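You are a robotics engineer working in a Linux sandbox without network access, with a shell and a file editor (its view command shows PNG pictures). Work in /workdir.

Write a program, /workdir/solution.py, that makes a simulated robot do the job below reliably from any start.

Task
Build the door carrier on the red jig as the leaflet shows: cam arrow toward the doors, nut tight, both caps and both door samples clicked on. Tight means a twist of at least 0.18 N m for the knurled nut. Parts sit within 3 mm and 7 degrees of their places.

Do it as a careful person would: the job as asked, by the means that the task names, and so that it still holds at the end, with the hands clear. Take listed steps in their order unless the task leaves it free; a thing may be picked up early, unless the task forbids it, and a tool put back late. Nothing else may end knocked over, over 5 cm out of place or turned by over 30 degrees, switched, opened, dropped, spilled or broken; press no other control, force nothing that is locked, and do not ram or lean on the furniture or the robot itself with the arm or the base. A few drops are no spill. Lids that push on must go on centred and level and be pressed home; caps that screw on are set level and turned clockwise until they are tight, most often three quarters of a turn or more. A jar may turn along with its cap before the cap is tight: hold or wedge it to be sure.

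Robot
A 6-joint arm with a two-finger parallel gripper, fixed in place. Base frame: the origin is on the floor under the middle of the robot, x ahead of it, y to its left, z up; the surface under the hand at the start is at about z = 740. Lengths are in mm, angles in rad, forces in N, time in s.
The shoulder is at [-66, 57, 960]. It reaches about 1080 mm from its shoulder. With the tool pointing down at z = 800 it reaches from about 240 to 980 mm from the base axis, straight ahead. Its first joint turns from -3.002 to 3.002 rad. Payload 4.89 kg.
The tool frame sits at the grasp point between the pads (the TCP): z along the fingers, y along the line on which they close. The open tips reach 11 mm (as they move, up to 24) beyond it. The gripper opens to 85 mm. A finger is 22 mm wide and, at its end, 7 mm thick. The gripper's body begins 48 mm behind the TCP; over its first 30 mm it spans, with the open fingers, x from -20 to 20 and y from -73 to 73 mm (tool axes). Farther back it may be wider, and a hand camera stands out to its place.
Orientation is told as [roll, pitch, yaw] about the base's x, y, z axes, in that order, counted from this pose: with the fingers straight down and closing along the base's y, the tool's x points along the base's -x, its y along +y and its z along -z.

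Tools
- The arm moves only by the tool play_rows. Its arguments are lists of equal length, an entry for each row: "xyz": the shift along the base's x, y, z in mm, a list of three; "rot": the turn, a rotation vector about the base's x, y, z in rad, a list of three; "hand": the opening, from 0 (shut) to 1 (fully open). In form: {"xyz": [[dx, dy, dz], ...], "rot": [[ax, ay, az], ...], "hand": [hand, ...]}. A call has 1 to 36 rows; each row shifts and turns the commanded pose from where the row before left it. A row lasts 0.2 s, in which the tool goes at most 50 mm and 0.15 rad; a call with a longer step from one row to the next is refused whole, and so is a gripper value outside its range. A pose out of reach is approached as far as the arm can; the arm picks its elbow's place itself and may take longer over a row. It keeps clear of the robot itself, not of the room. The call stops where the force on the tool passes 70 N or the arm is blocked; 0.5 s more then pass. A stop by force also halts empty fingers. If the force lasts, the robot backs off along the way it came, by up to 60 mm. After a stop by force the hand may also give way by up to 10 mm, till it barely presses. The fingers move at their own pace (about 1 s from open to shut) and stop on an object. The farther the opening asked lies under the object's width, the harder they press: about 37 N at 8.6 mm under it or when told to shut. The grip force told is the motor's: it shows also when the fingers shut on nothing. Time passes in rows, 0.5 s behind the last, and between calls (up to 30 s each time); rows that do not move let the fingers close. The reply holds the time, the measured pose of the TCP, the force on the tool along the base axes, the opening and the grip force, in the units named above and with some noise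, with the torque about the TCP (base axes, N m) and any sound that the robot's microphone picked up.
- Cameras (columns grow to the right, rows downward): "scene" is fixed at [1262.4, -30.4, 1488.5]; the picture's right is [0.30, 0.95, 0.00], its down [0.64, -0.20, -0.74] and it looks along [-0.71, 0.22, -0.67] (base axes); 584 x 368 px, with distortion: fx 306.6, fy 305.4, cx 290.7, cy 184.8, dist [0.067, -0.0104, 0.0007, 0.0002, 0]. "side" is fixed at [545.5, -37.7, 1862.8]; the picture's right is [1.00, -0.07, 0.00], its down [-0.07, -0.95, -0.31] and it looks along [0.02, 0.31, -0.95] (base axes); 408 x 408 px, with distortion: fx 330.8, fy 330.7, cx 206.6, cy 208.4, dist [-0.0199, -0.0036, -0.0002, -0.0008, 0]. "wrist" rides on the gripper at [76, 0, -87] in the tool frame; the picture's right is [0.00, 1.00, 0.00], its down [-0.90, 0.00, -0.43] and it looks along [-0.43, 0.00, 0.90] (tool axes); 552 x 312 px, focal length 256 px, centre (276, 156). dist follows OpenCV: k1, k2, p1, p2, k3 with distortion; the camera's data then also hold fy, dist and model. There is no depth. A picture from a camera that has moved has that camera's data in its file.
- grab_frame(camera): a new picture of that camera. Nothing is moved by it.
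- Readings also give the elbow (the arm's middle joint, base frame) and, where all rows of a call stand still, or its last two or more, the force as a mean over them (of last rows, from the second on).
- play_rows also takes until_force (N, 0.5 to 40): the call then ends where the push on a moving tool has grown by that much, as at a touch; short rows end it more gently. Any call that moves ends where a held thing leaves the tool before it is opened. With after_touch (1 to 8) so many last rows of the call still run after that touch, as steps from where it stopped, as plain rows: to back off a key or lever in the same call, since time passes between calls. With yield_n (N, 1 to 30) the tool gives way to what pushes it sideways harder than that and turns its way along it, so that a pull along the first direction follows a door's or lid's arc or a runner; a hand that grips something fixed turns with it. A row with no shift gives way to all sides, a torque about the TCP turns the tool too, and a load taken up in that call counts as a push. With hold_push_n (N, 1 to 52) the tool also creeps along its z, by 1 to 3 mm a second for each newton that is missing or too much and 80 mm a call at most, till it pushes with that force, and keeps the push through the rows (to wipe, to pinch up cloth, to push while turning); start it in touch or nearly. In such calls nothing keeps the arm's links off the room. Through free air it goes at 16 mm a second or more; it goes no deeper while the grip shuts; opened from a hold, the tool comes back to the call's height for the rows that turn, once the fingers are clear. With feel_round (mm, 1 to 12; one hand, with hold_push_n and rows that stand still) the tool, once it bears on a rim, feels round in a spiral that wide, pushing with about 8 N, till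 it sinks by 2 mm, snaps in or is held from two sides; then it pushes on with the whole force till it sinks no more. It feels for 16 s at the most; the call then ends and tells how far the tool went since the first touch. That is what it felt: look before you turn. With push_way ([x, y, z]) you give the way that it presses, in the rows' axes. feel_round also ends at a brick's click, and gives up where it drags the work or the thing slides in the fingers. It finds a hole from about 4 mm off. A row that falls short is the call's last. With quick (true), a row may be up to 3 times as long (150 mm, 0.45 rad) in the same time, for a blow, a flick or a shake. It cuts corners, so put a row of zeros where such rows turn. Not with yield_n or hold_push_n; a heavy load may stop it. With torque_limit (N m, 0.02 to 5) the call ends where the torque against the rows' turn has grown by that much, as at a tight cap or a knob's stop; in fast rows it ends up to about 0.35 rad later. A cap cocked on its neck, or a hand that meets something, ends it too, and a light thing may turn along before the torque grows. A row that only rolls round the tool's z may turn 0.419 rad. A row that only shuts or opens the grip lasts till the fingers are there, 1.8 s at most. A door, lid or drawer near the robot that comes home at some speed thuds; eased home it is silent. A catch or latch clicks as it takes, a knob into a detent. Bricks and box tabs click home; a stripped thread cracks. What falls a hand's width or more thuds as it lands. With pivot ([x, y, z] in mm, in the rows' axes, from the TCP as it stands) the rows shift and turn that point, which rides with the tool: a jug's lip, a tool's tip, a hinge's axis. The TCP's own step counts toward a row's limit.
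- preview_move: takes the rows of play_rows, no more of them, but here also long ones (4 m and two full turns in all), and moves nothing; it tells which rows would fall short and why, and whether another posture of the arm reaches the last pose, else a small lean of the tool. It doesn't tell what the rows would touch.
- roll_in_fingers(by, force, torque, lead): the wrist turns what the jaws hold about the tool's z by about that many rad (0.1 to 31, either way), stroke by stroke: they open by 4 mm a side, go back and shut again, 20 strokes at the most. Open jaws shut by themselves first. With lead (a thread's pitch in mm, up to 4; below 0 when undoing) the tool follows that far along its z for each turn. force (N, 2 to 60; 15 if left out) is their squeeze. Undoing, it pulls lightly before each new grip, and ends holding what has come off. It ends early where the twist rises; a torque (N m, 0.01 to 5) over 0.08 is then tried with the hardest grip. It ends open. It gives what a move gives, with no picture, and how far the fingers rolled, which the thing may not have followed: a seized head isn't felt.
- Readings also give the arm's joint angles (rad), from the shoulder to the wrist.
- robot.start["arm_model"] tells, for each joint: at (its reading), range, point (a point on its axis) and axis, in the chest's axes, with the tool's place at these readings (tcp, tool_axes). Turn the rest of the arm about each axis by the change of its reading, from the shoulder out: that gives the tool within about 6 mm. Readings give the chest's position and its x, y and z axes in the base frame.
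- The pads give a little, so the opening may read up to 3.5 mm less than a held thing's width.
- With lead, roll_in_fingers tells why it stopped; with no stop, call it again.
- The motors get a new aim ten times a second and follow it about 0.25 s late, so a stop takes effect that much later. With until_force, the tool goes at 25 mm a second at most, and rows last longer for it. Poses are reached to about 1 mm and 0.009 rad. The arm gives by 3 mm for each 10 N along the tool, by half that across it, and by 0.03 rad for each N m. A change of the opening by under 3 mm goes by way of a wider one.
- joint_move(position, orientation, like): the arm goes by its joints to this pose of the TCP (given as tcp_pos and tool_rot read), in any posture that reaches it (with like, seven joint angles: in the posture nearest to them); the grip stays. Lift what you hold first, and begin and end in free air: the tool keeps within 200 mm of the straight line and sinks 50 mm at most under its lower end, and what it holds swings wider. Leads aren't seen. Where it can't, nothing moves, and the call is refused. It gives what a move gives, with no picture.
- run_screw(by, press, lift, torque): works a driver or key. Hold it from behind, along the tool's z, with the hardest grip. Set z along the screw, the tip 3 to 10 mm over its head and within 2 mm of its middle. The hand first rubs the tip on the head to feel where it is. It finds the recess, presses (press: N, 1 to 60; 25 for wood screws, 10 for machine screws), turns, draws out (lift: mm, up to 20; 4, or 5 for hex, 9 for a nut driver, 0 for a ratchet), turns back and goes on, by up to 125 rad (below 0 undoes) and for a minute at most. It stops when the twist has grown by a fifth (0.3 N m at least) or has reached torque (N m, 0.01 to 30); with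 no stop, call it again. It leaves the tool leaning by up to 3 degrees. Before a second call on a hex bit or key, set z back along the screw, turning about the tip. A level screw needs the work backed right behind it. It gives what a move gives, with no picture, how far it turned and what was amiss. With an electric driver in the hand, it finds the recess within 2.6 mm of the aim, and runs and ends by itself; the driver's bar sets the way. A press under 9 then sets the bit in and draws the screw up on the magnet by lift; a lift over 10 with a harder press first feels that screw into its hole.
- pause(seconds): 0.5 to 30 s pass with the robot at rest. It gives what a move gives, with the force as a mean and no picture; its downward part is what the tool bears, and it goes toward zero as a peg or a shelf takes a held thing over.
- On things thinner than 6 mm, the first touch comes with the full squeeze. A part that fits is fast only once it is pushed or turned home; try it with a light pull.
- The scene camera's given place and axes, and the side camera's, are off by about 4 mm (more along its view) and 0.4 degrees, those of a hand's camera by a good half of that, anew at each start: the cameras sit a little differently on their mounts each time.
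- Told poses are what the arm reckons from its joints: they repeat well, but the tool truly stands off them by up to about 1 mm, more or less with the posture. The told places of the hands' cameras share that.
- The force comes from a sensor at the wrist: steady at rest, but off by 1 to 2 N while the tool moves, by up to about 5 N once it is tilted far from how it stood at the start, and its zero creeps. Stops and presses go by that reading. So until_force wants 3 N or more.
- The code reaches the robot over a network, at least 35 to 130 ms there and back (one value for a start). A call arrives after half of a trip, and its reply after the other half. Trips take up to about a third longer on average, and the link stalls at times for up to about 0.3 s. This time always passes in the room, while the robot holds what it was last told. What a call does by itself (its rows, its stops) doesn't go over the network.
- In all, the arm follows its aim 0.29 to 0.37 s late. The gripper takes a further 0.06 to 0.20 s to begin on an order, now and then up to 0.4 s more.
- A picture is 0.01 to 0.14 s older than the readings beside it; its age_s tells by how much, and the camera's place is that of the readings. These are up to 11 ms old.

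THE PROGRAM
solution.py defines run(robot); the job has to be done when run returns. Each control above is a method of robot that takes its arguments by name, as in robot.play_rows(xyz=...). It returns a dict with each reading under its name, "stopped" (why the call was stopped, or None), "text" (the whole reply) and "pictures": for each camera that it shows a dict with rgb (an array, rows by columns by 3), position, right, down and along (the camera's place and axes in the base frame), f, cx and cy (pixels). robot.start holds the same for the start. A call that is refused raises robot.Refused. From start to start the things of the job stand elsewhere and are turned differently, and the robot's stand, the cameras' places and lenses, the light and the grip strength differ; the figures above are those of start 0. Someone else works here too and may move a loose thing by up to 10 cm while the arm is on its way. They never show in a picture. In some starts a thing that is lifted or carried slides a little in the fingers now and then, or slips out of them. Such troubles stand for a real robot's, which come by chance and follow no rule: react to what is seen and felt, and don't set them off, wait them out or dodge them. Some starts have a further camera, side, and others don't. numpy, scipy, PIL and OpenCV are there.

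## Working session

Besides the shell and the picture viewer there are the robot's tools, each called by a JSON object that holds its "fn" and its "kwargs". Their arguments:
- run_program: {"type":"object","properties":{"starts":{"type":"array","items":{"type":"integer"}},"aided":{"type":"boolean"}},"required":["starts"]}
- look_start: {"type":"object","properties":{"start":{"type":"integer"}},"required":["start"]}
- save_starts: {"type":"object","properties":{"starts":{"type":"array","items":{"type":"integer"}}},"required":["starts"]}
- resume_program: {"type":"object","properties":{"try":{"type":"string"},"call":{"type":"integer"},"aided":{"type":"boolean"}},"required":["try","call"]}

Start 0 reads:
time: 0.0
tcp_pos: [171.5, 575.4, 1108.1]
tool_rot: [0.0, 0.0, 0.0]
contact_force: [0.0, 0.0, 0.0]
moment: [0.0, 0.0, 0.0]
opening: 85.2
finger_force: 0.1
joint angles: [1.148, 0.188, 0.0, 1.454, 1.641, 1.571, 1.148]
elbow: [86.1, 75.1, 1377.9]
chest position: [0.0, -0.1, 960.0]
chest axes: [[1.0, 0.0, 0.0], [0.0, 1.0, 0.0], [0.0, 0.0, 1.0]]
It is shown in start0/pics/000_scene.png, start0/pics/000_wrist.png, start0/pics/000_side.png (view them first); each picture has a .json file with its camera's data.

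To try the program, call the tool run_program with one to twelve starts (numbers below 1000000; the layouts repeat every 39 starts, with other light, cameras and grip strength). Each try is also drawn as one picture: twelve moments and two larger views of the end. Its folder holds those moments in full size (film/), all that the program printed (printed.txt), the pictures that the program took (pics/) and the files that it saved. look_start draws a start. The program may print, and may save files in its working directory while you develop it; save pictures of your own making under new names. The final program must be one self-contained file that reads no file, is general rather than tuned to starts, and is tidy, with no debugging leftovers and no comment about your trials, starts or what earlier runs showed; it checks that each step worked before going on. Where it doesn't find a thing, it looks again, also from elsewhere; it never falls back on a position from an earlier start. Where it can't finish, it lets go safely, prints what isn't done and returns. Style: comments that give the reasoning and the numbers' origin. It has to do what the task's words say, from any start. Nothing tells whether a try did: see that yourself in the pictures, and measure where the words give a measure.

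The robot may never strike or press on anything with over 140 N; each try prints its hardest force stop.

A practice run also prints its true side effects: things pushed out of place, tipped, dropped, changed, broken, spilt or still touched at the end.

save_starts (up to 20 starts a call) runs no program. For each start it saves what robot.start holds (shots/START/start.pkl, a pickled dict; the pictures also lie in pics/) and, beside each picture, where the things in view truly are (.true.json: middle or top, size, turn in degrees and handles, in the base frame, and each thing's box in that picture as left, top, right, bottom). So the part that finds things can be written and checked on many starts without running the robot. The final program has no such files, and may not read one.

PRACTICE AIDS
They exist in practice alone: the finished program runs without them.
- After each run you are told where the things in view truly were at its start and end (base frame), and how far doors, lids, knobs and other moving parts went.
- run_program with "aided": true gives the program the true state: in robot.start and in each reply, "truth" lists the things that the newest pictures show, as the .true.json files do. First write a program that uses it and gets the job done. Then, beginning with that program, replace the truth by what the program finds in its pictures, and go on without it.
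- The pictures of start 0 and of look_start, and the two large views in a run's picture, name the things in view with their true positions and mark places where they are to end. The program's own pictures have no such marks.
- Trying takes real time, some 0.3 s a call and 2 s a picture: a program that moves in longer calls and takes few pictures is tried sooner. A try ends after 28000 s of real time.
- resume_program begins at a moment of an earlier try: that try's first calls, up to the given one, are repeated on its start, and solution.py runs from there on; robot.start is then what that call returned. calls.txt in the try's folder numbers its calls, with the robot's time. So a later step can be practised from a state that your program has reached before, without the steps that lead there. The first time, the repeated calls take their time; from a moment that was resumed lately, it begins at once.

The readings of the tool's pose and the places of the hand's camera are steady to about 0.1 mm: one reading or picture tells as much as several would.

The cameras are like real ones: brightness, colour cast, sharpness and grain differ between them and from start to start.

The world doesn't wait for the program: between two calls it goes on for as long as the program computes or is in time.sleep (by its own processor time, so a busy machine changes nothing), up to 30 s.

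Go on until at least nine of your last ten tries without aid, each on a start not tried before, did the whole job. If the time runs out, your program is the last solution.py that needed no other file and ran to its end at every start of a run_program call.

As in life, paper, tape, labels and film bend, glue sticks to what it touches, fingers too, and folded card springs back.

```bash
cd /workdir; ls -laR . | head -60; cat start0/pics/*.json; nproc; free -g; python3 -c "import cv2, scipy, numpy; print(cv2.__version__, scipy.__version__, numpy.__version__)"
```

```text
.:
total 16
drwxr-xr-x  4 agent agent 4096 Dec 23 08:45 .
drwxr-xr-x 22 root  root  4096 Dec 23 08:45 ..
drwxr-xr-x  2 agent agent 4096 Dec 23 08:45 pics
drwxr-xr-x  3 agent agent 4096 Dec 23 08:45 start0

./pics:
total 8
drwxr-xr-x 2 agent agent 4096 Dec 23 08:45 .
drwxr-xr-x 4 agent agent 4096 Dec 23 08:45 ..

./start0:
total 12
drwxr-xr-x 3 agent agent 4096 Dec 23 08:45 .
drwxr-xr-x 4 agent agent 4096 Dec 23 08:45 ..
drwxr-xr-x 2 agent agent 4096 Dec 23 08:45 pics

./start0/pics:
total 844
drwxr-xr-x 2 agent agent   4096 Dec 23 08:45 .
drwxr-xr-x 3 agent agent   4096 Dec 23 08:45 ..
-rw-r--r-- 1 agent agent    272 Jan  1  1970 000_scene.json
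-rw-r--r-- 1 agent agent 299477 Jan  1  1970 000_scene.png
-rw-r--r-- 1 agent agent    277 Jan  1  1970 000_side.json
-rw-r--r-- 1 agent agent 265954 Jan  1  1970 000_side.png
-rw-r--r-- 1 agent agent    194 Jan  1  1970 000_wrist.json
-rw-r--r-- 1 agent agent 272992 Jan  1  1970 000_wrist.png
{"position": [1262.4, -30.4, 1488.5], "right": [0.2987, 0.9544, 0.0], "down": [0.6377, -0.1996, -0.744], "along": [-0.7101, 0.2222, -0.6682], "f": 306.6, "cx": 290.7, "cy": 184.8, "fy": 305.4, "dist": [0.067, -0.0104, 0.0007, 0.0002, 0], "model": "radial", "age_s": 0.042}{"position": [545.5, -37.7, 1862.8], "right": [0.9974, -0.0717, 0.0], "down": [-0.0681, -0.9468, -0.3146], "along": [0.0226, 0.3137, -0.9492], "f": 330.8, "cx": 206.6, "cy": 208.4, "fy": 330.7, "dist": [-0.0199, -0.0036, -0.0002, -0.0008, 0], "model": "radial", "age_s": 0.021}{"position": [96.2, 575.0, 1195.1], "right": [0.0008, 1.0, -0.0006], "down": [0.9027, -0.0006, 0.4303], "along": [0.4303, -0.0009, -0.9027], "f": 255.8, "cx": 276.0, "cy": 156.0, "age_s": 0.024}2
               total        used        free      shared  buff/cache   available
Mem:               3           0           3           0           0           3
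Swap:              0           0           0
4.12.0 1.16.1 2.3.5
```

View /workdir/start0/pics/000_scene.png

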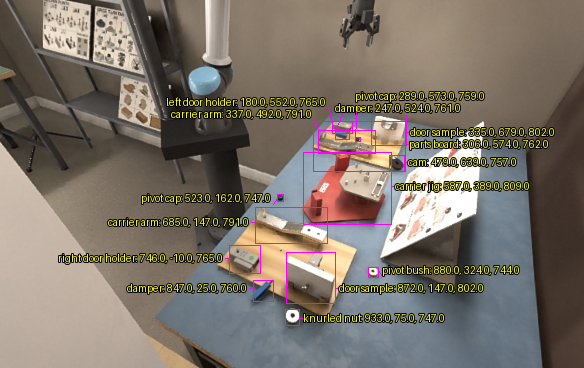

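View /workdir/start0/pics/000_wrist.png

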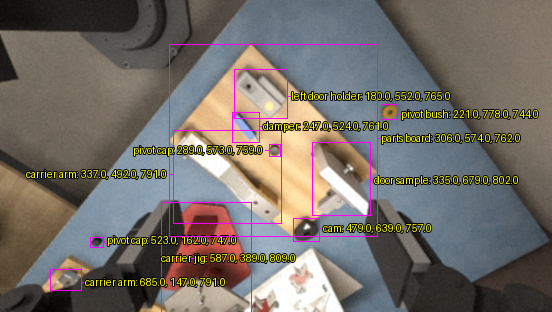

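View /workdir/start0/pics/000_side.png

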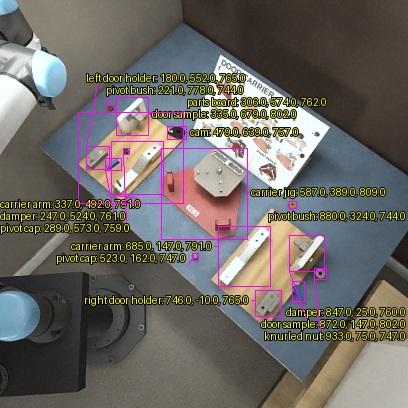

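{"fn": "save_starts", "kwargs": {"starts": [0,1,2,3,4,5,6,7,8,9,10,11,12,13,14,15,16,17,18,19]}}

```text
shots/0: start.pkl, pics/000_scene.true.json, pics/000_wrist.true.json, pics/000_side.true.json
shots/1: start.pkl, pics/000_scene.true.json, pics/000_wrist.true.json, pics/000_side.true.json
shots/2: start.pkl, pics/000_scene.true.json, pics/000_wrist.true.json, pics/000_side.true.json
shots/3: start.pkl, pics/000_scene.true.json, pics/000_wrist.true.json, pics/000_side.true.json
shots/4: start.pkl, pics/000_scene.true.json, pics/000_wrist.true.json, pics/000_side.true.json
shots/5: start.pkl, pics/000_scene.true.json, pics/000_wrist.true.json, pics/000_side.true.json
shots/6: start.pkl, pics/000_scene.true.json, pics/000_wrist.true.json, pics/000_side.true.json
shots/7: start.pkl, pics/000_scene.true.json, pics/000_wrist.true.json, pics/000_side.true.json
shots/8: start.pkl, pics/000_scene.true.json, pics/000_wrist.true.json, pics/000_side.true.json
shots/9: start.pkl, pics/000_scene.true.json, pics/000_wrist.true.json, pics/000_side.true.json
shots/10: start.pkl, pics/000_scene.true.json, pics/000_wrist.true.json, pics/000_side.true.json
shots/11: start.pkl, pics/000_scene.true.json, pics/000_wrist.true.json, pics/000_side.true.json
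shots/12: start.pkl, pics/000_scene.true.json, pics/000_wrist.true.json, pics/000_side.true.json
shots/13: start.pkl, pics/000_scene.true.json, pics/000_wrist.true.json, pics/000_side.true.json
shots/14: start.pkl, pics/000_scene.true.json, pics/000_wrist.true.json, pics/000_side.true.json
shots/15: start.pkl, pics/000_scene.true.json, pics/000_wrist.true.json, pics/000_side.true.json
shots/16: start.pkl, pics/000_scene.true.json, pics/000_wrist.true.json, pics/000_side.true.json
shots/17: start.pkl, pics/000_scene.true.json, pics/000_wrist.true.json, pics/000_side.true.json
shots/18: start.pkl, pics/000_scene.true.json, pics/000_wrist.true.json, pics/000_side.true.json
shots/19: start.pkl, pics/000_scene.true.json, pics/000_wrist.true.json, pics/000_side.true.json
```

{"fn": "save_starts", "kwargs": {"starts": [20,21,22,23,24,25,26,27,28,29,30,31,32,33,34,35,36,37,38]}}

```text
shots/20: start.pkl, pics/000_scene.true.json, pics/000_wrist.true.json, pics/000_side.true.json
shots/21: start.pkl, pics/000_scene.true.json, pics/000_wrist.true.json, pics/000_side.true.json
shots/22: start.pkl, pics/000_scene.true.json, pics/000_wrist.true.json, pics/000_side.true.json
shots/23: start.pkl, pics/000_scene.true.json, pics/000_wrist.true.json, pics/000_side.true.json
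shots/24: start.pkl, pics/000_scene.true.json, pics/000_wrist.true.json, pics/000_side.true.json
shots/25: start.pkl, pics/000_scene.true.json, pics/000_wrist.true.json, pics/000_side.true.json
shots/26: start.pkl, pics/000_scene.true.json, pics/000_wrist.true.json, pics/000_side.true.json
shots/27: start.pkl, pics/000_scene.true.json, pics/000_wrist.true.json, pics/000_side.true.json
shots/28: start.pkl, pics/000_scene.true.json, pics/000_wrist.true.json, pics/000_side.true.json
shots/29: start.pkl, pics/000_scene.true.json, pics/000_wrist.true.json, pics/000_side.true.json
shots/30: start.pkl, pics/000_scene.true.json, pics/000_wrist.true.json, pics/000_side.true.json
shots/31: start.pkl, pics/000_scene.true.json, pics/000_wrist.true.json, pics/000_side.true.json
shots/32: start.pkl, pics/000_scene.true.json, pics/000_wrist.true.json, pics/000_side.true.json
shots/33: start.pkl, pics/000_scene.true.json, pics/000_wrist.true.json, pics/000_side.true.json
shots/34: start.pkl, pics/000_scene.true.json, pics/000_wrist.true.json, pics/000_side.true.json
shots/35: start.pkl, pics/000_scene.true.json, pics/000_wrist.true.json, pics/000_side.true.json
shots/36: start.pkl, pics/000_scene.true.json, pics/000_wrist.true.json, pics/000_side.true.json
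shots/37: start.pkl, pics/000_scene.true.json, pics/000_wrist.true.json, pics/000_side.true.json
shots/38: start.pkl, pics/000_scene.true.json, pics/000_wrist.true.json, pics/000_side.true.json
```

```bash
cd /workdir; ls shots/0 shots/0/pics; cat shots/0/pics/000_scene.true.json; echo; cat shots/0/pics/000_side.true.json; python3 -c "
import pickle
d=pickle.load(open('shots/0/start.pkl','rb'))
for k,v in d.items():
    if k=='pictures':
        for c,p in v.items(): print(c,{a:(b if a!='rgb' else b.shape) for a,b in p.items()})
    else: print(k,v)
"
```

```text
shots/0:
pics
start.pkl

shots/0/pics:
000_scene.json
000_scene.png
000_scene.true.json
000_side.json
000_side.png
000_side.true.json
000_wrist.json
000_wrist.png
000_wrist.true.json
{"time_s": 0.0, "things": [{"name": "carrier jig", "centre": [587.0, 389.0, 809.0], "size": [335.0, 231.0, 139.0], "yaw": -45.0, "tilt": 0, "foot_top_z": [740.0, 879.0], "box": [303, 152, 391, 224]}, {"name": "carrier arm", "centre": [337.0, 492.0, 791.0], "size": [225.0, 36.0, 58.0], "yaw": -134.0, "tilt": 0, "foot_top_z": [762.0, 820.0], "box": [318, 130, 375, 153]}, {"name": "damper", "centre": [247.0, 524.0, 761.0], "size": [63.0, 14.0, 19.0], "yaw": 36.0, "tilt": 0, "foot_top_z": [752.0, 771.0], "box": [335, 131, 349, 139]}, {"name": "pivot bush", "centre": [221.0, 778.0, 744.0], "size": [26.0, 26.0, 8.0], "yaw": -43.0, "tilt": 0, "foot_top_z": [740.0, 748.0]}, {"name": "left door holder", "centre": [180.0, 552.0, 765.0], "size": [45.0, 27.0, 82.0], "yaw": 136.0, "tilt": 90, "foot_top_z": [752.0, 779.0], "box": [332, 121, 352, 133]}, {"name": "carrier arm", "centre": [685.0, 147.0, 791.0], "size": [225.0, 36.0, 58.0], "yaw": -135.0, "tilt": 0, "foot_top_z": [762.0, 820.0], "box": [255, 207, 327, 243]}, {"name": "damper", "centre":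 [847.0, 25.0, 760.0], "size": [63.0, 14.0, 19.0], "yaw": 112.0, "tilt": 21, "foot_top_z": [739.0, 780.0], "box": [253, 280, 273, 301]}, {"name": "pivot bush", "centre": [880.0, 324.0, 744.0], "size": [26.0, 26.0, 8.0], "yaw": 163.0, "tilt": 0, "foot_top_z": [740.0, 748.0], "box": [368, 267, 378, 277]}, {"name": "right door holder", "centre": [746.0, -10.0, 765.0], "size": [45.0, 27.0, 82.0], "yaw": 135.0, "tilt": 90, "foot_top_z": [752.0, 779.0], "box": [229, 245, 260, 273]}, {"name": "cam", "centre": [479.0, 639.0, 757.0], "size": [55.0, 69.0, 12.0], "yaw": -81.0, "tilt": 21, "foot_top_z": [736.0, 779.0], "box": [389, 155, 404, 171]}, {"name": "pivot cap", "centre": [289.0, 573.0, 759.0], "size": [20.0, 20.0, 14.0], "yaw": 97.0, "tilt": 0, "foot_top_z": [752.0, 766.0], "box": [355, 137, 360, 141]}, {"name": "door sample", "centre": [335.0, 679.0, 802.0], "size": [120.0, 100.0, 85.0], "yaw": -134.0, "tilt": 90, "foot_top_z": [752.0, 852.0], "box": [371, 115, 406, 145]}, {"name": "pivot cap", "centre": [523.0, 162.0, 747.0], "size": [20.0, 20.0, 14.0], "yaw": -51.0, "tilt": 0, "foot_top_z": [740.0, 754.0], "box": [277, 194, 283, 201]}, {"name": "door sample", "centre": [872.0, 147.0, 802.0], "size": [120.0, 100.0, 85.0], "yaw": 45.0, "tilt": 90, "foot_top_z": [752.0, 852.0], "box": [286, 252, 335, 303]}, {"name": "knurled nut", "centre": [933.0, 75.0, 747.0], "size": [34.0, 34.0, 15.0], "yaw": 121.0, "tilt": 0, "foot_top_z": [740.0, 755.0], "box": [285, 309, 299, 325]}, {"name": "parts board", "centre": [306.0, 574.0, 762.0], "size": [230.0, 330.0, 44.0], "yaw": -44.0, "tilt": 0, "foot_top_z": [740.0, 784.0], "box": [313, 121, 405, 171]}]}
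{"time_s": 0.0, "things": [{"name": "carrier jig", "centre": [587.0, 389.0, 809.0], "size": [335.0, 231.0, 139.0], "yaw": -45.0, "tilt": 0, "foot_top_z": [740.0, 879.0], "box": [161, 148, 247, 239]}, {"name": "carrier arm", "centre": [337.0, 492.0, 791.0], "size": [225.0, 36.0, 58.0], "yaw": -134.0, "tilt": 0, "foot_top_z": [762.0, 820.0], "box": [111, 141, 163, 194]}, {"name": "damper", "centre": [247.0, 524.0, 761.0], "size": [63.0, 14.0, 19.0], "yaw": 36.0, "tilt": 0, "foot_top_z": [752.0, 771.0], "box": [105, 158, 121, 170]}, {"name": "pivot bush", "centre": [221.0, 778.0, 744.0], "size": [26.0, 26.0, 8.0], "yaw": -43.0, "tilt": 0, "foot_top_z": [740.0, 748.0], "box": [106, 105, 114, 112]}, {"name": "left door holder", "centre": [180.0, 552.0, 765.0], "size": [45.0, 27.0, 82.0], "yaw": 136.0, "tilt": 90, "foot_top_z": [752.0, 779.0], "box": [86, 146, 109, 169]}, {"name": "carrier arm", "centre": [685.0, 147.0, 791.0], "size": [225.0, 36.0, 58.0], "yaw": -135.0, "tilt": 0, "foot_top_z": [762.0, 820.0], "box": [218, 226, 270, 286]}, {"name": "damper", "centre": [847.0, 25.0, 760.0], "size": [63.0, 14.0, 19.0], "yaw": 112.0, "tilt": 21, "foot_top_z": [739.0, 780.0], "box": [292, 281, 304, 301]}, {"name": "pivot bush", "centre": [880.0, 324.0, 744.0], "size": [26.0, 26.0, 8.0], "yaw": 163.0, "tilt": 0, "foot_top_z": [740.0, 748.0], "box": [289, 201, 296, 208]}, {"name": "right door holder", "centre": [746.0, -10.0, 765.0], "size": [45.0, 27.0, 82.0], "yaw": 135.0, "tilt": 90, "foot_top_z": [752.0, 779.0], "box": [255, 290, 281, 316]}, {"name": "cam", "centre": [479.0, 639.0, 757.0], "size": [55.0, 69.0, 12.0], "yaw": -81.0, "tilt": 21, "foot_top_z": [736.0, 779.0], "box": [167, 126, 186, 139]}, {"name": "pivot cap", "centre": [289.0, 573.0, 759.0], "size": [20.0, 20.0, 14.0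], "yaw": 97.0, "tilt": 0, "foot_top_z": [752.0, 766.0], "box": [123, 148, 129, 154]}, {"name": "door sample", "centre": [335.0, 679.0, 802.0], "size": [120.0, 100.0, 85.0], "yaw": -134.0, "tilt": 90, "foot_top_z": [752.0, 852.0], "box": [116, 97, 148, 135]}, {"name": "pivot cap", "centre": [523.0, 162.0, 747.0], "size": [20.0, 20.0, 14.0], "yaw": -51.0, "tilt": 0, "foot_top_z": [740.0, 754.0], "box": [192, 253, 198, 260]}, {"name": "door sample", "centre": [872.0, 147.0, 802.0], "size": [120.0, 100.0, 85.0], "yaw": 45.0, "tilt": 90, "foot_top_z": [752.0, 852.0], "box": [289, 235, 324, 271]}, {"name": "knurled nut", "centre": [933.0, 75.0, 747.0], "size": [34.0, 34.0, 15.0], "yaw": 121.0, "tilt": 0, "foot_top_z": [740.0, 755.0], "box": [314, 268, 326, 279]}, {"name": "parts board", "centre": [306.0, 574.0, 762.0], "size": [230.0, 330.0, 44.0], "yaw": -44.0, "tilt": 0, "foot_top_z": [740.0, 784.0], "box": [78, 112, 183, 203]}]}stopped None
text time: 0.0
tcp_pos: [171.5, 575.4, 1108.1]
tool_rot: [0.0, 0.0, 0.0]
contact_force: [0.0, 0.0, 0.0]
moment: [0.0, 0.0, 0.0]
opening: 85.2
finger_force: 0.1
joint angles: [1.148, 0.188, 0.0, 1.454, 1.641, 1.571, 1.148]
elbow: [86.1, 75.1, 1377.9]
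chest position: [0.0, -0.1, 960.0]
chest axes: [[1.0, 0.0, 0.0], [0.0, 1.0, 0.0], [0.0, 0.0, 1.0]]
time 0.0
tcp_pos [171.5, 575.4, 1108.1]
tool_rot [0.0, 0.0, 0.0]
contact_force [0.0, 0.0, 0.0]
moment [0.0, 0.0, 0.0]
opening 85.2
finger_force 0.1
joint angles [1.148, 0.188, 0.0, 1.454, 1.641, 1.571, 1.148]
elbow [86.1, 75.1, 1377.9]
chest position [0.0, -0.1, 960.0]
chest axes [[1.0, 0.0, 0.0], [0.0, 1.0, 0.0], [0.0, 0.0, 1.0]]
scene {'position': array([1262.4,  -30.4, 1488.5]), 'right': array([0.2987, 0.9544, 0.    ]), 'down': array([ 0.6377, -0.1996, -0.744 ]), 'along': array([-0.7101,  0.2222, -0.6682]), 'f': 306.6, 'cx': 290.7, 'cy': 184.8, 'fy': 305.4, 'dist': array([ 0.067 , -0.0104,  0.0007,  0.0002,  0.    ]), 'model': 'radial', 'age_s': 0.042, 'rgb': (368, 584, 3)}
wrist {'position': array([  96.2,  575. , 1195.1]), 'right': array([ 8.e-04,  1.e+00, -6.e-04]), 'down': array([ 9.027e-01, -6.000e-04,  4.303e-01]), 'along': array([ 4.303e-01, -9.000e-04, -9.027e-01]), 'f': 255.8, 'cx': 276.0, 'cy': 156.0, 'age_s': 0.024, 'rgb': (312, 552, 3)}
side {'position': array([ 545.5,  -37.7, 1862.8]), 'right': array([ 0.9974, -0.0717,  0.    ]), 'down': array([-0.0681, -0.9468, -0.3146]), 'along': array([ 0.0226,  0.3137, -0.9492]), 'f': 330.8, 'cx': 206.6, 'cy': 208.4, 'fy': 330.7, 'dist': array([-0.0199, -0.0036, -0.0002, -0.0008,  0.    ]), 'model': 'radial', 'age_s': 0.021, 'rgb': (408, 408, 3)}
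arm_model {'at': [1.14825, 0.18797, 0.0, 1.45299, 1.64131, 1.5708, 1.14825], 'range': [[-2.96706, 2.96706], [-1.65806, 1.95477], [0.0, 0.0], [0.03491, 2.86234], [-1.15192, 4.76475], [-2.96706, 2.96706], [-3.05433, 3.05433]], 'point': [[60.0, 0.0, 0.0], [-65.9, 56.6, 0.0], [-65.9, 56.6, 0.0], [86.2, 75.3, 417.5], [246.5, 431.9, 390.0], [130.7, 484.0, 390.0], [171.7, 575.3, 290.1]], 'axis': [[0.0, 0.0, 1.0], [-0.9121, 0.41, 0.0], [0.0, 0.0, 0.0], [-0.9121, 0.41, 0.0], [0.9121, -0.41, 0.0], [-0.41, -0.9121, -0.0004], [0.0002, 0.0003, -1.0]], 'slides': [False, False, False, False, False, False, False], 'tcp': [171.7, 575.3, 148.0], 'tool_axes': [[-1.0, -0.0001, -0.0002], [-0.0001, 1.0, 0.0003], [0.0002, 0.0003, -1.0]]}
```

```bash
cd /workdir; mkdir -p v; python3 -c "
import cv2
for c in ['scene','side','wrist']:
    im=cv2.imread(f'shots/0/pics/000_{c}.png')
    cv2.imwrite(f'v/{c}.png',cv2.resize(im,None,fx=3,fy=3,interpolation=cv2.INTER_CUBIC))
"
```

```text
(no output)
```

View /workdir/v/scene.png

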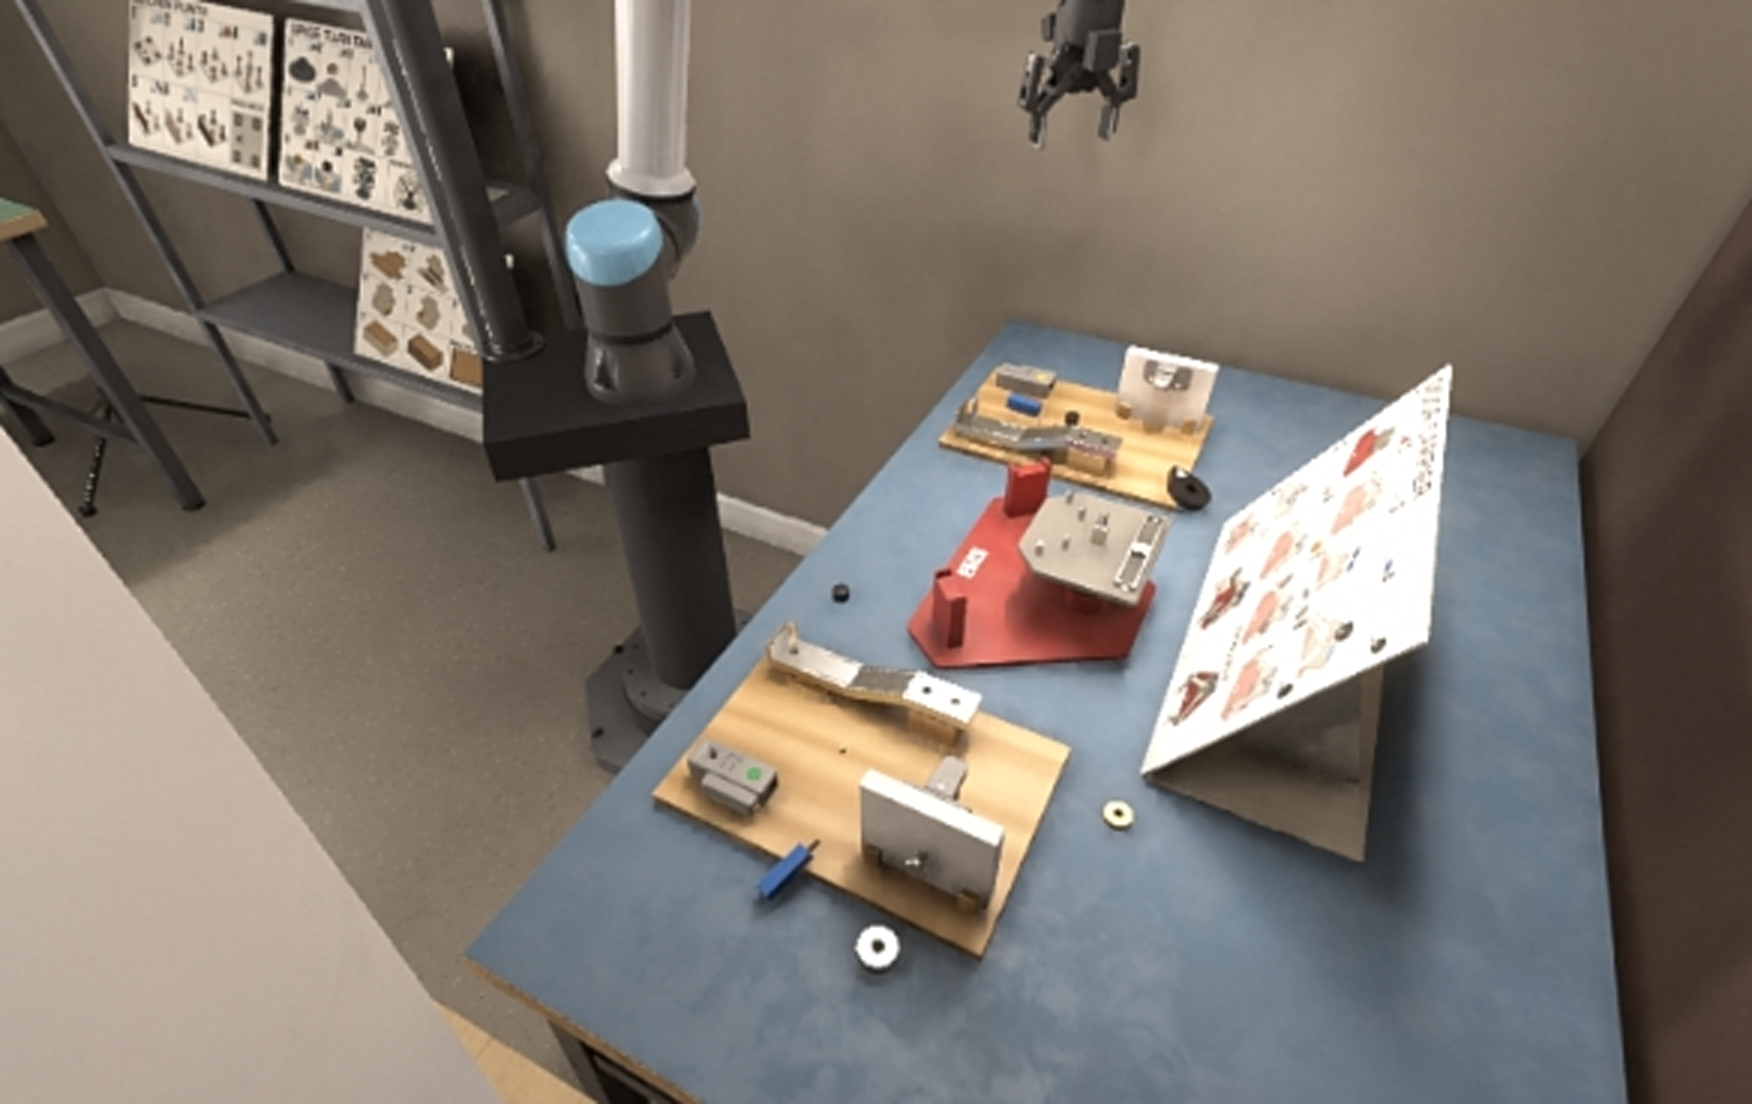

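View /workdir/v/side.png

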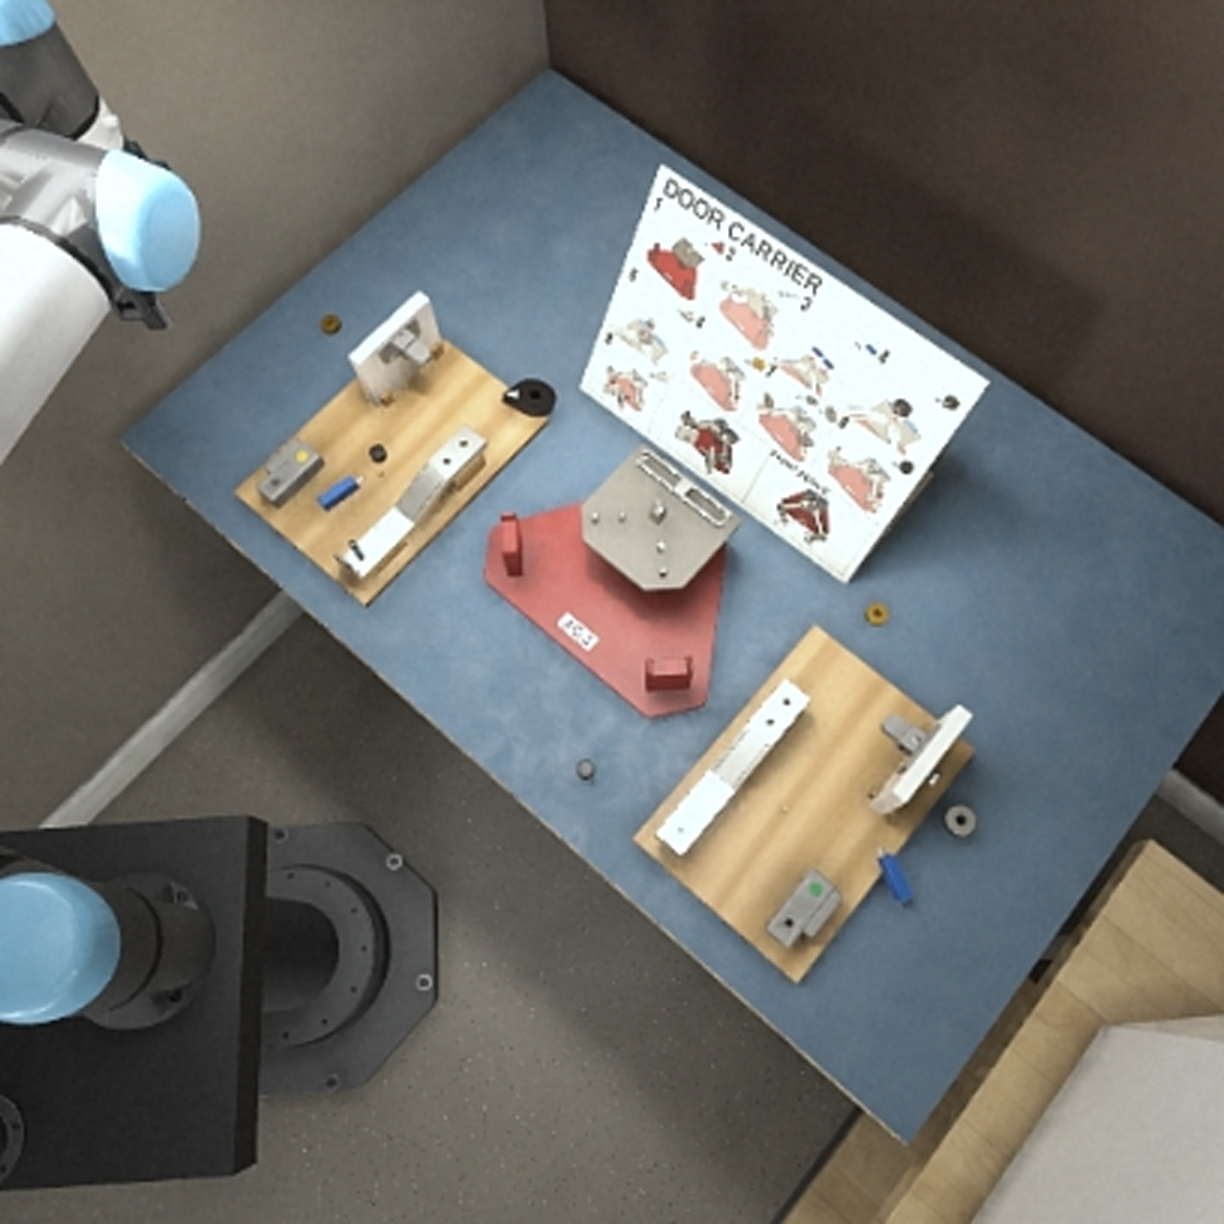

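```bash
cd /workdir; python3 -c "
import cv2, numpy as np, os
for part in range(2):
  ims=[]
  for s in range(part*12,part*12+12):
    im=cv2.imread(f'shots/{s}/pics/000_scene.png')
    im=cv2.resize(im,(584,368))
    cv2.putText(im,str(s),(5,20),0,0.7,(0,255,255),2)
    ims.append(im)
  cv2.imwrite(f'v/m{part}.png',np.vstack([np.hstack(ims[i*3:i*3+3]) for i in range(4)]))
"
python3 - <<'E'
import json,glob,pickle,numpy as np
for s in range(39):
    th={}
    for f in sorted(glob.glob(f'/workdir/shots/{s}/pics/*.true.json')):
        for t in json.load(open(f))['things']:
            th[(t['name'],tuple(t['centre']))]=t
    d=pickle.load(open(f'/workdir/shots/{s}/start.pkl','rb'))
    j=[t for t in th.values() if t['name']=='carrier jig'][0]
    print(s,list(d['pictures']),d['tcp_pos'],d['tool_rot'],j['centre'],j['yaw'],j['foot_top_z'],len(th),[p['rgb'].shape for p in d['pictures'].values()],d['pictures']['wrist']['f'], d['chest position'])
E
```

```text
0 ['scene', 'wrist', 'side'] [171.5, 575.4, 1108.1] [0.0, 0.0, 0.0] [587.0, 389.0, 809.0] -45.0 [740.0, 879.0] 16 [(368, 584, 3), (312, 552, 3), (408, 408, 3)] 255.8 [0.0, -0.1, 960.0]
1 ['scene', 'wrist', 'side'] [220.3, 440.2, 1023.5] [0.0, 0.002, 0.003] [555.0, 528.0, 809.0] -45.0 [740.0, 879.0] 16 [(368, 584, 3), (312, 552, 3), (408, 408, 3)] 255.8 [0.1, -0.2, 960.1]
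2 ['scene', 'wrist', 'side'] [470.2, 257.5, 1024.7] [0.0, 0.0, 0.0] [626.0, 463.0, 809.0] -134.0 [740.0, 879.0] 15 [(368, 584, 3), (312, 552, 3), (408, 408, 3)] 255.8 [-0.1, -0.1, 960.0]
3 ['scene', 'wrist', 'side'] [533.5, 170.7, 1035.7] [0.0, 0.002, 0.0] [552.0, 425.0, 809.0] -45.0 [740.0, 879.0] 16 [(368, 584, 3), (312, 552, 3), (408, 408, 3)] 255.8 [0.0, -0.1, 960.0]
4 ['scene', 'wrist', 'side'] [308.0, 406.6, 1102.5] [0.002, 0.0, -0.002] [574.0, 401.0, 809.0] 47.0 [740.0, 879.0] 16 [(368, 584, 3), (312, 552, 3), (408, 408, 3)] 255.8 [-0.0, 0.1, 960.1]
5 ['scene', 'wrist', 'side'] [555.5, -73.7, 1094.5] [0.0, 0.0, 0.002] [459.0, 379.0, 809.0] -122.0 [740.0, 879.0] 15 [(368, 584, 3), (312, 552, 3), (408, 408, 3)] 255.8 [0.0, -0.0, 960.0]
6 ['scene', 'wrist', 'side'] [202.3, 601.3, 1058.5] [0.0, 0.0, 0.0] [552.0, 425.0, 809.0] -45.0 [740.0, 879.0] 16 [(368, 584, 3), (312, 552, 3), (408, 408, 3)] 255.8 [-0.1, -0.0, 959.9]
7 ['scene', 'wrist', 'side'] [490.0, 304.2, 1096.4] [0.0, 0.0, 0.0] [729.0, 460.0, 809.0] -45.0 [740.0, 879.0] 15 [(368, 584, 3), (312, 552, 3), (408, 408, 3)] 255.8 [0.1, 0.1, 959.9]
8 ['scene', 'wrist', 'side'] [587.6, 184.4, 1020.0] [0.0, 0.0, 0.0] [552.0, 425.0, 809.0] -45.0 [740.0, 879.0] 16 [(368, 584, 3), (312, 552, 3), (408, 408, 3)] 255.8 [-0.0, -0.1, 959.9]
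9 ['scene', 'wrist', 'side'] [301.3, 475.5, 1059.5] [0.0, 0.0, 0.0] [587.0, 460.0, 809.0] -45.0 [740.0, 879.0] 16 [(368, 584, 3), (312, 552, 3), (408, 408, 3)] 255.8 [-0.0, -0.0, 959.9]
10 ['scene', 'wrist', 'side'] [322.1, 464.5, 1048.6] [0.0, 0.0, -0.002] [579.0, 363.0, 809.0] 129.0 [740.0, 879.0] 16 [(368, 584, 3), (312, 552, 3), (408, 408, 3)] 255.8 [0.1, -0.0, 959.9]
11 ['scene', 'wrist', 'side'] [310.7, 524.4, 1106.5] [0.0, 0.0, 0.0] [568.0, 572.0, 809.0] 131.0 [740.0, 879.0] 16 [(368, 584, 3), (312, 552, 3), (408, 408, 3)] 255.8 [0.1, -0.1, 960.0]
12 ['scene', 'wrist', 'side'] [221.3, 402.1, 1084.1] [0.002, 0.0, 0.0] [729.0, 460.0, 809.0] -45.0 [740.0, 879.0] 15 [(368, 584, 3), (312, 552, 3), (408, 408, 3)] 255.8 [0.2, 0.1, 959.9]
13 ['scene', 'wrist', 'side'] [475.3, 305.3, 1021.8] [0.0, 0.003, 0.001] [552.0, 425.0, 809.0] -45.0 [740.0, 879.0] 16 [(368, 584, 3), (312, 552, 3), (408, 408, 3)] 255.8 [-0.3, -0.1, 960.2]
14 ['scene', 'wrist', 'side'] [565.6, 5.0, 1062.6] [0.0, 0.0, 0.0] [587.0, 460.0, 809.0] -45.0 [740.0, 879.0] 16 [(368, 584, 3), (312, 552, 3), (408, 408, 3)] 255.8 [-0.1, 0.0, 960.0]
15 ['scene', 'wrist', 'side'] [88.6, 533.8, 1042.2] [0.0, 0.0, 0.0] [446.0, 406.0, 809.0] -45.0 [740.0, 879.0] 16 [(368, 584, 3), (312, 552, 3), (408, 408, 3)] 255.8 [-0.2, -0.0, 960.0]
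16 ['scene', 'wrist', 'side'] [438.7, 472.8, 1015.2] [0.0, 0.0, 0.0] [838.0, 4.0, 809.0] 93.0 [740.0, 879.0] 16 [(368, 584, 3), (312, 552, 3), (408, 408, 3)] 255.8 [0.1, -0.0, 960.1]
17 ['scene', 'wrist', 'side'] [248.5, 534.3, 1109.0] [0.0, 0.0, 0.0] [552.0, 495.0, 809.0] -45.0 [740.0, 879.0] 16 [(368, 584, 3), (312, 552, 3), (408, 408, 3)] 255.8 [0.0, -0.2, 960.1]
18 ['scene', 'wrist', 'side'] [283.8, 442.1, 1037.9] [-0.002, 0.0, 0.0] [658.0, 531.0, 809.0] -45.0 [740.0, 879.0] 16 [(368, 584, 3), (312, 552, 3), (408, 408, 3)] 255.8 [-0.2, -0.1, 959.8]
19 ['scene', 'wrist', 'side'] [380.2, 303.7, 1056.8] [0.0, 0.0, 0.0] [623.0, 458.0, 809.0] -123.0 [740.0, 879.0] 15 [(368, 584, 3), (312, 552, 3), (408, 408, 3)] 255.8 [0.2, -0.0, 959.8]
20 ['scene', 'wrist', 'side'] [96.5, 521.8, 1084.2] [0.0, 0.0, 0.0] [478.0, 486.0, 809.0] -56.0 [740.0, 879.0] 16 [(368, 584, 3), (312, 552, 3), (408, 408, 3)] 255.8 [0.1, 0.2, 960.0]
21 ['scene', 'wrist', 'side'] [421.3, 310.6, 1059.6] [0.002, 0.0, 0.002] [622.0, 354.0, 809.0] -45.0 [740.0, 879.0] 16 [(368, 584, 3), (312, 552, 3), (408, 408, 3)] 255.8 [0.1, 0.1, 959.9]
22 ['scene', 'wrist', 'side'] [114.7, 503.8, 1063.7] [0.0, 0.0, 0.0] [693.0, 495.0, 809.0] -45.0 [740.0, 879.0] 15 [(368, 584, 3), (312, 552, 3), (408, 408, 3)] 255.8 [-0.1, -0.0, 960.1]
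23 ['scene', 'wrist', 'side'] [303.3, 509.6, 1032.2] [0.0, 0.0, 0.002] [552.0, 566.0, 809.0] -45.0 [740.0, 879.0] 16 [(368, 584, 3), (312, 552, 3), (408, 408, 3)] 255.8 [0.1, -0.2, 959.9]
24 ['scene', 'wrist', 'side'] [213.8, 501.1, 1091.2] [0.0, 0.0, 0.0] [693.0, 495.0, 809.0] -45.0 [740.0, 879.0] 16 [(368, 584, 3), (312, 552, 3), (408, 408, 3)] 255.8 [0.1, -0.1, 959.9]
25 ['scene', 'wrist', 'side'] [559.9, -4.8, 1040.8] [-0.002, 0.002, -0.002] [587.0, 389.0, 809.0] -45.0 [740.0, 879.0] 16 [(368, 584, 3), (312, 552, 3), (408, 408, 3)] 255.8 [-0.0, -0.1, 960.1]
26 ['scene', 'wrist', 'side'] [176.8, 504.2, 1011.5] [-0.002, 0.0, 0.0] [481.0, 495.0, 809.0] -45.0 [740.0, 879.0] 16 [(368, 584, 3), (312, 552, 3), (408, 408, 3)] 255.8 [-0.2, -0.0, 960.0]
27 ['scene', 'wrist', 'side'] [632.3, -119.8, 1026.4] [0.0, 0.0, 0.0] [622.0, 425.0, 809.0] -45.0 [740.0, 879.0] 16 [(368, 584, 3), (312, 552, 3), (408, 408, 3)] 255.8 [-0.1, 0.2, 960.1]
28 ['scene', 'wrist', 'side'] [625.1, 9.4, 1041.1] [0.0, 0.0, 0.0] [740.0, -240.0, 809.0] -90.0 [740.0, 879.0] 16 [(368, 584, 3), (312, 552, 3), (408, 408, 3)] 255.8 [-0.0, -0.2, 959.8]
29 ['scene', 'wrist', 'side'] [426.3, 329.2, 1067.0] [0.0, 0.0, 0.0] [623.0, 425.0, 809.0] -45.0 [740.0, 879.0] 16 [(368, 584, 3), (312, 552, 3), (408, 408, 3)] 255.8 [0.1, 0.2, 960.2]
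30 ['scene', 'wrist', 'side'] [384.1, 380.9, 1071.2] [0.0, -0.002, 0.0] [552.0, 566.0, 809.0] -45.0 [740.0, 879.0] 15 [(368, 584, 3), (312, 552, 3), (408, 408, 3)] 255.8 [0.0, 0.0, 959.9]
31 ['scene', 'wrist', 'side'] [476.8, 311.4, 1016.2] [0.0, 0.002, 0.0] [552.0, 566.0, 809.0] -45.0 [740.0, 879.0] 16 [(368, 584, 3), (312, 552, 3), (408, 408, 3)] 255.8 [-0.1, 0.2, 959.9]
32 ['scene', 'wrist', 'side'] [559.8, 263.7, 1044.6] [0.0, 0.0, 0.0] [658.0, 389.0, 809.0] -45.0 [740.0, 879.0] 16 [(368, 584, 3), (312, 552, 3), (408, 408, 3)] 255.8 [-0.0, 0.0, 960.1]
33 ['scene', 'wrist', 'side'] [136.1, 516.0, 1034.2] [-0.001, 0.002, -0.002] [542.0, 417.0, 809.0] -59.0 [740.0, 879.0] 16 [(368, 584, 3), (312, 552, 3), (408, 408, 3)] 255.8 [0.0, -0.0, 959.9]
34 ['scene', 'wrist', 'side'] [439.8, -79.3, 1009.7] [-0.002, -0.002, 0.004] [743.0, 543.0, 809.0] 137.0 [740.0, 879.0] 15 [(368, 584, 3), (312, 552, 3), (408, 408, 3)] 255.8 [0.0, 0.1, 960.0]
35 ['scene', 'wrist', 'side'] [152.1, 484.6, 1032.9] [-0.002, 0.002, 0.0] [729.0, 460.0, 809.0] -45.0 [740.0, 879.0] 16 [(368, 584, 3), (312, 552, 3), (408, 408, 3)] 255.8 [-0.1, 0.1, 959.9]
36 ['scene', 'wrist', 'side'] [448.9, 254.6, 1016.4] [0.0, 0.0, 0.0] [693.0, 495.0, 809.0] -45.0 [740.0, 879.0] 15 [(368, 584, 3), (312, 552, 3), (408, 408, 3)] 255.8 [0.1, 0.0, 960.1]
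37 ['scene', 'wrist', 'side'] [185.4, 568.5, 1097.1] [0.0, 0.0, 0.0] [552.0, 495.0, 809.0] -45.0 [740.0, 879.0] 16 [(368, 584, 3), (312, 552, 3), (408, 408, 3)] 255.8 [-0.1, -0.1, 960.1]
38 ['scene', 'wrist', 'side'] [164.4, 452.1, 1027.0] [0.002, 0.0, 0.002] [552.0, 495.0, 809.0] -45.0 [740.0, 879.0] 16 [(368, 584, 3), (312, 552, 3), (408, 408, 3)] 255.8 [-0.0, 0.0, 960.1]
```

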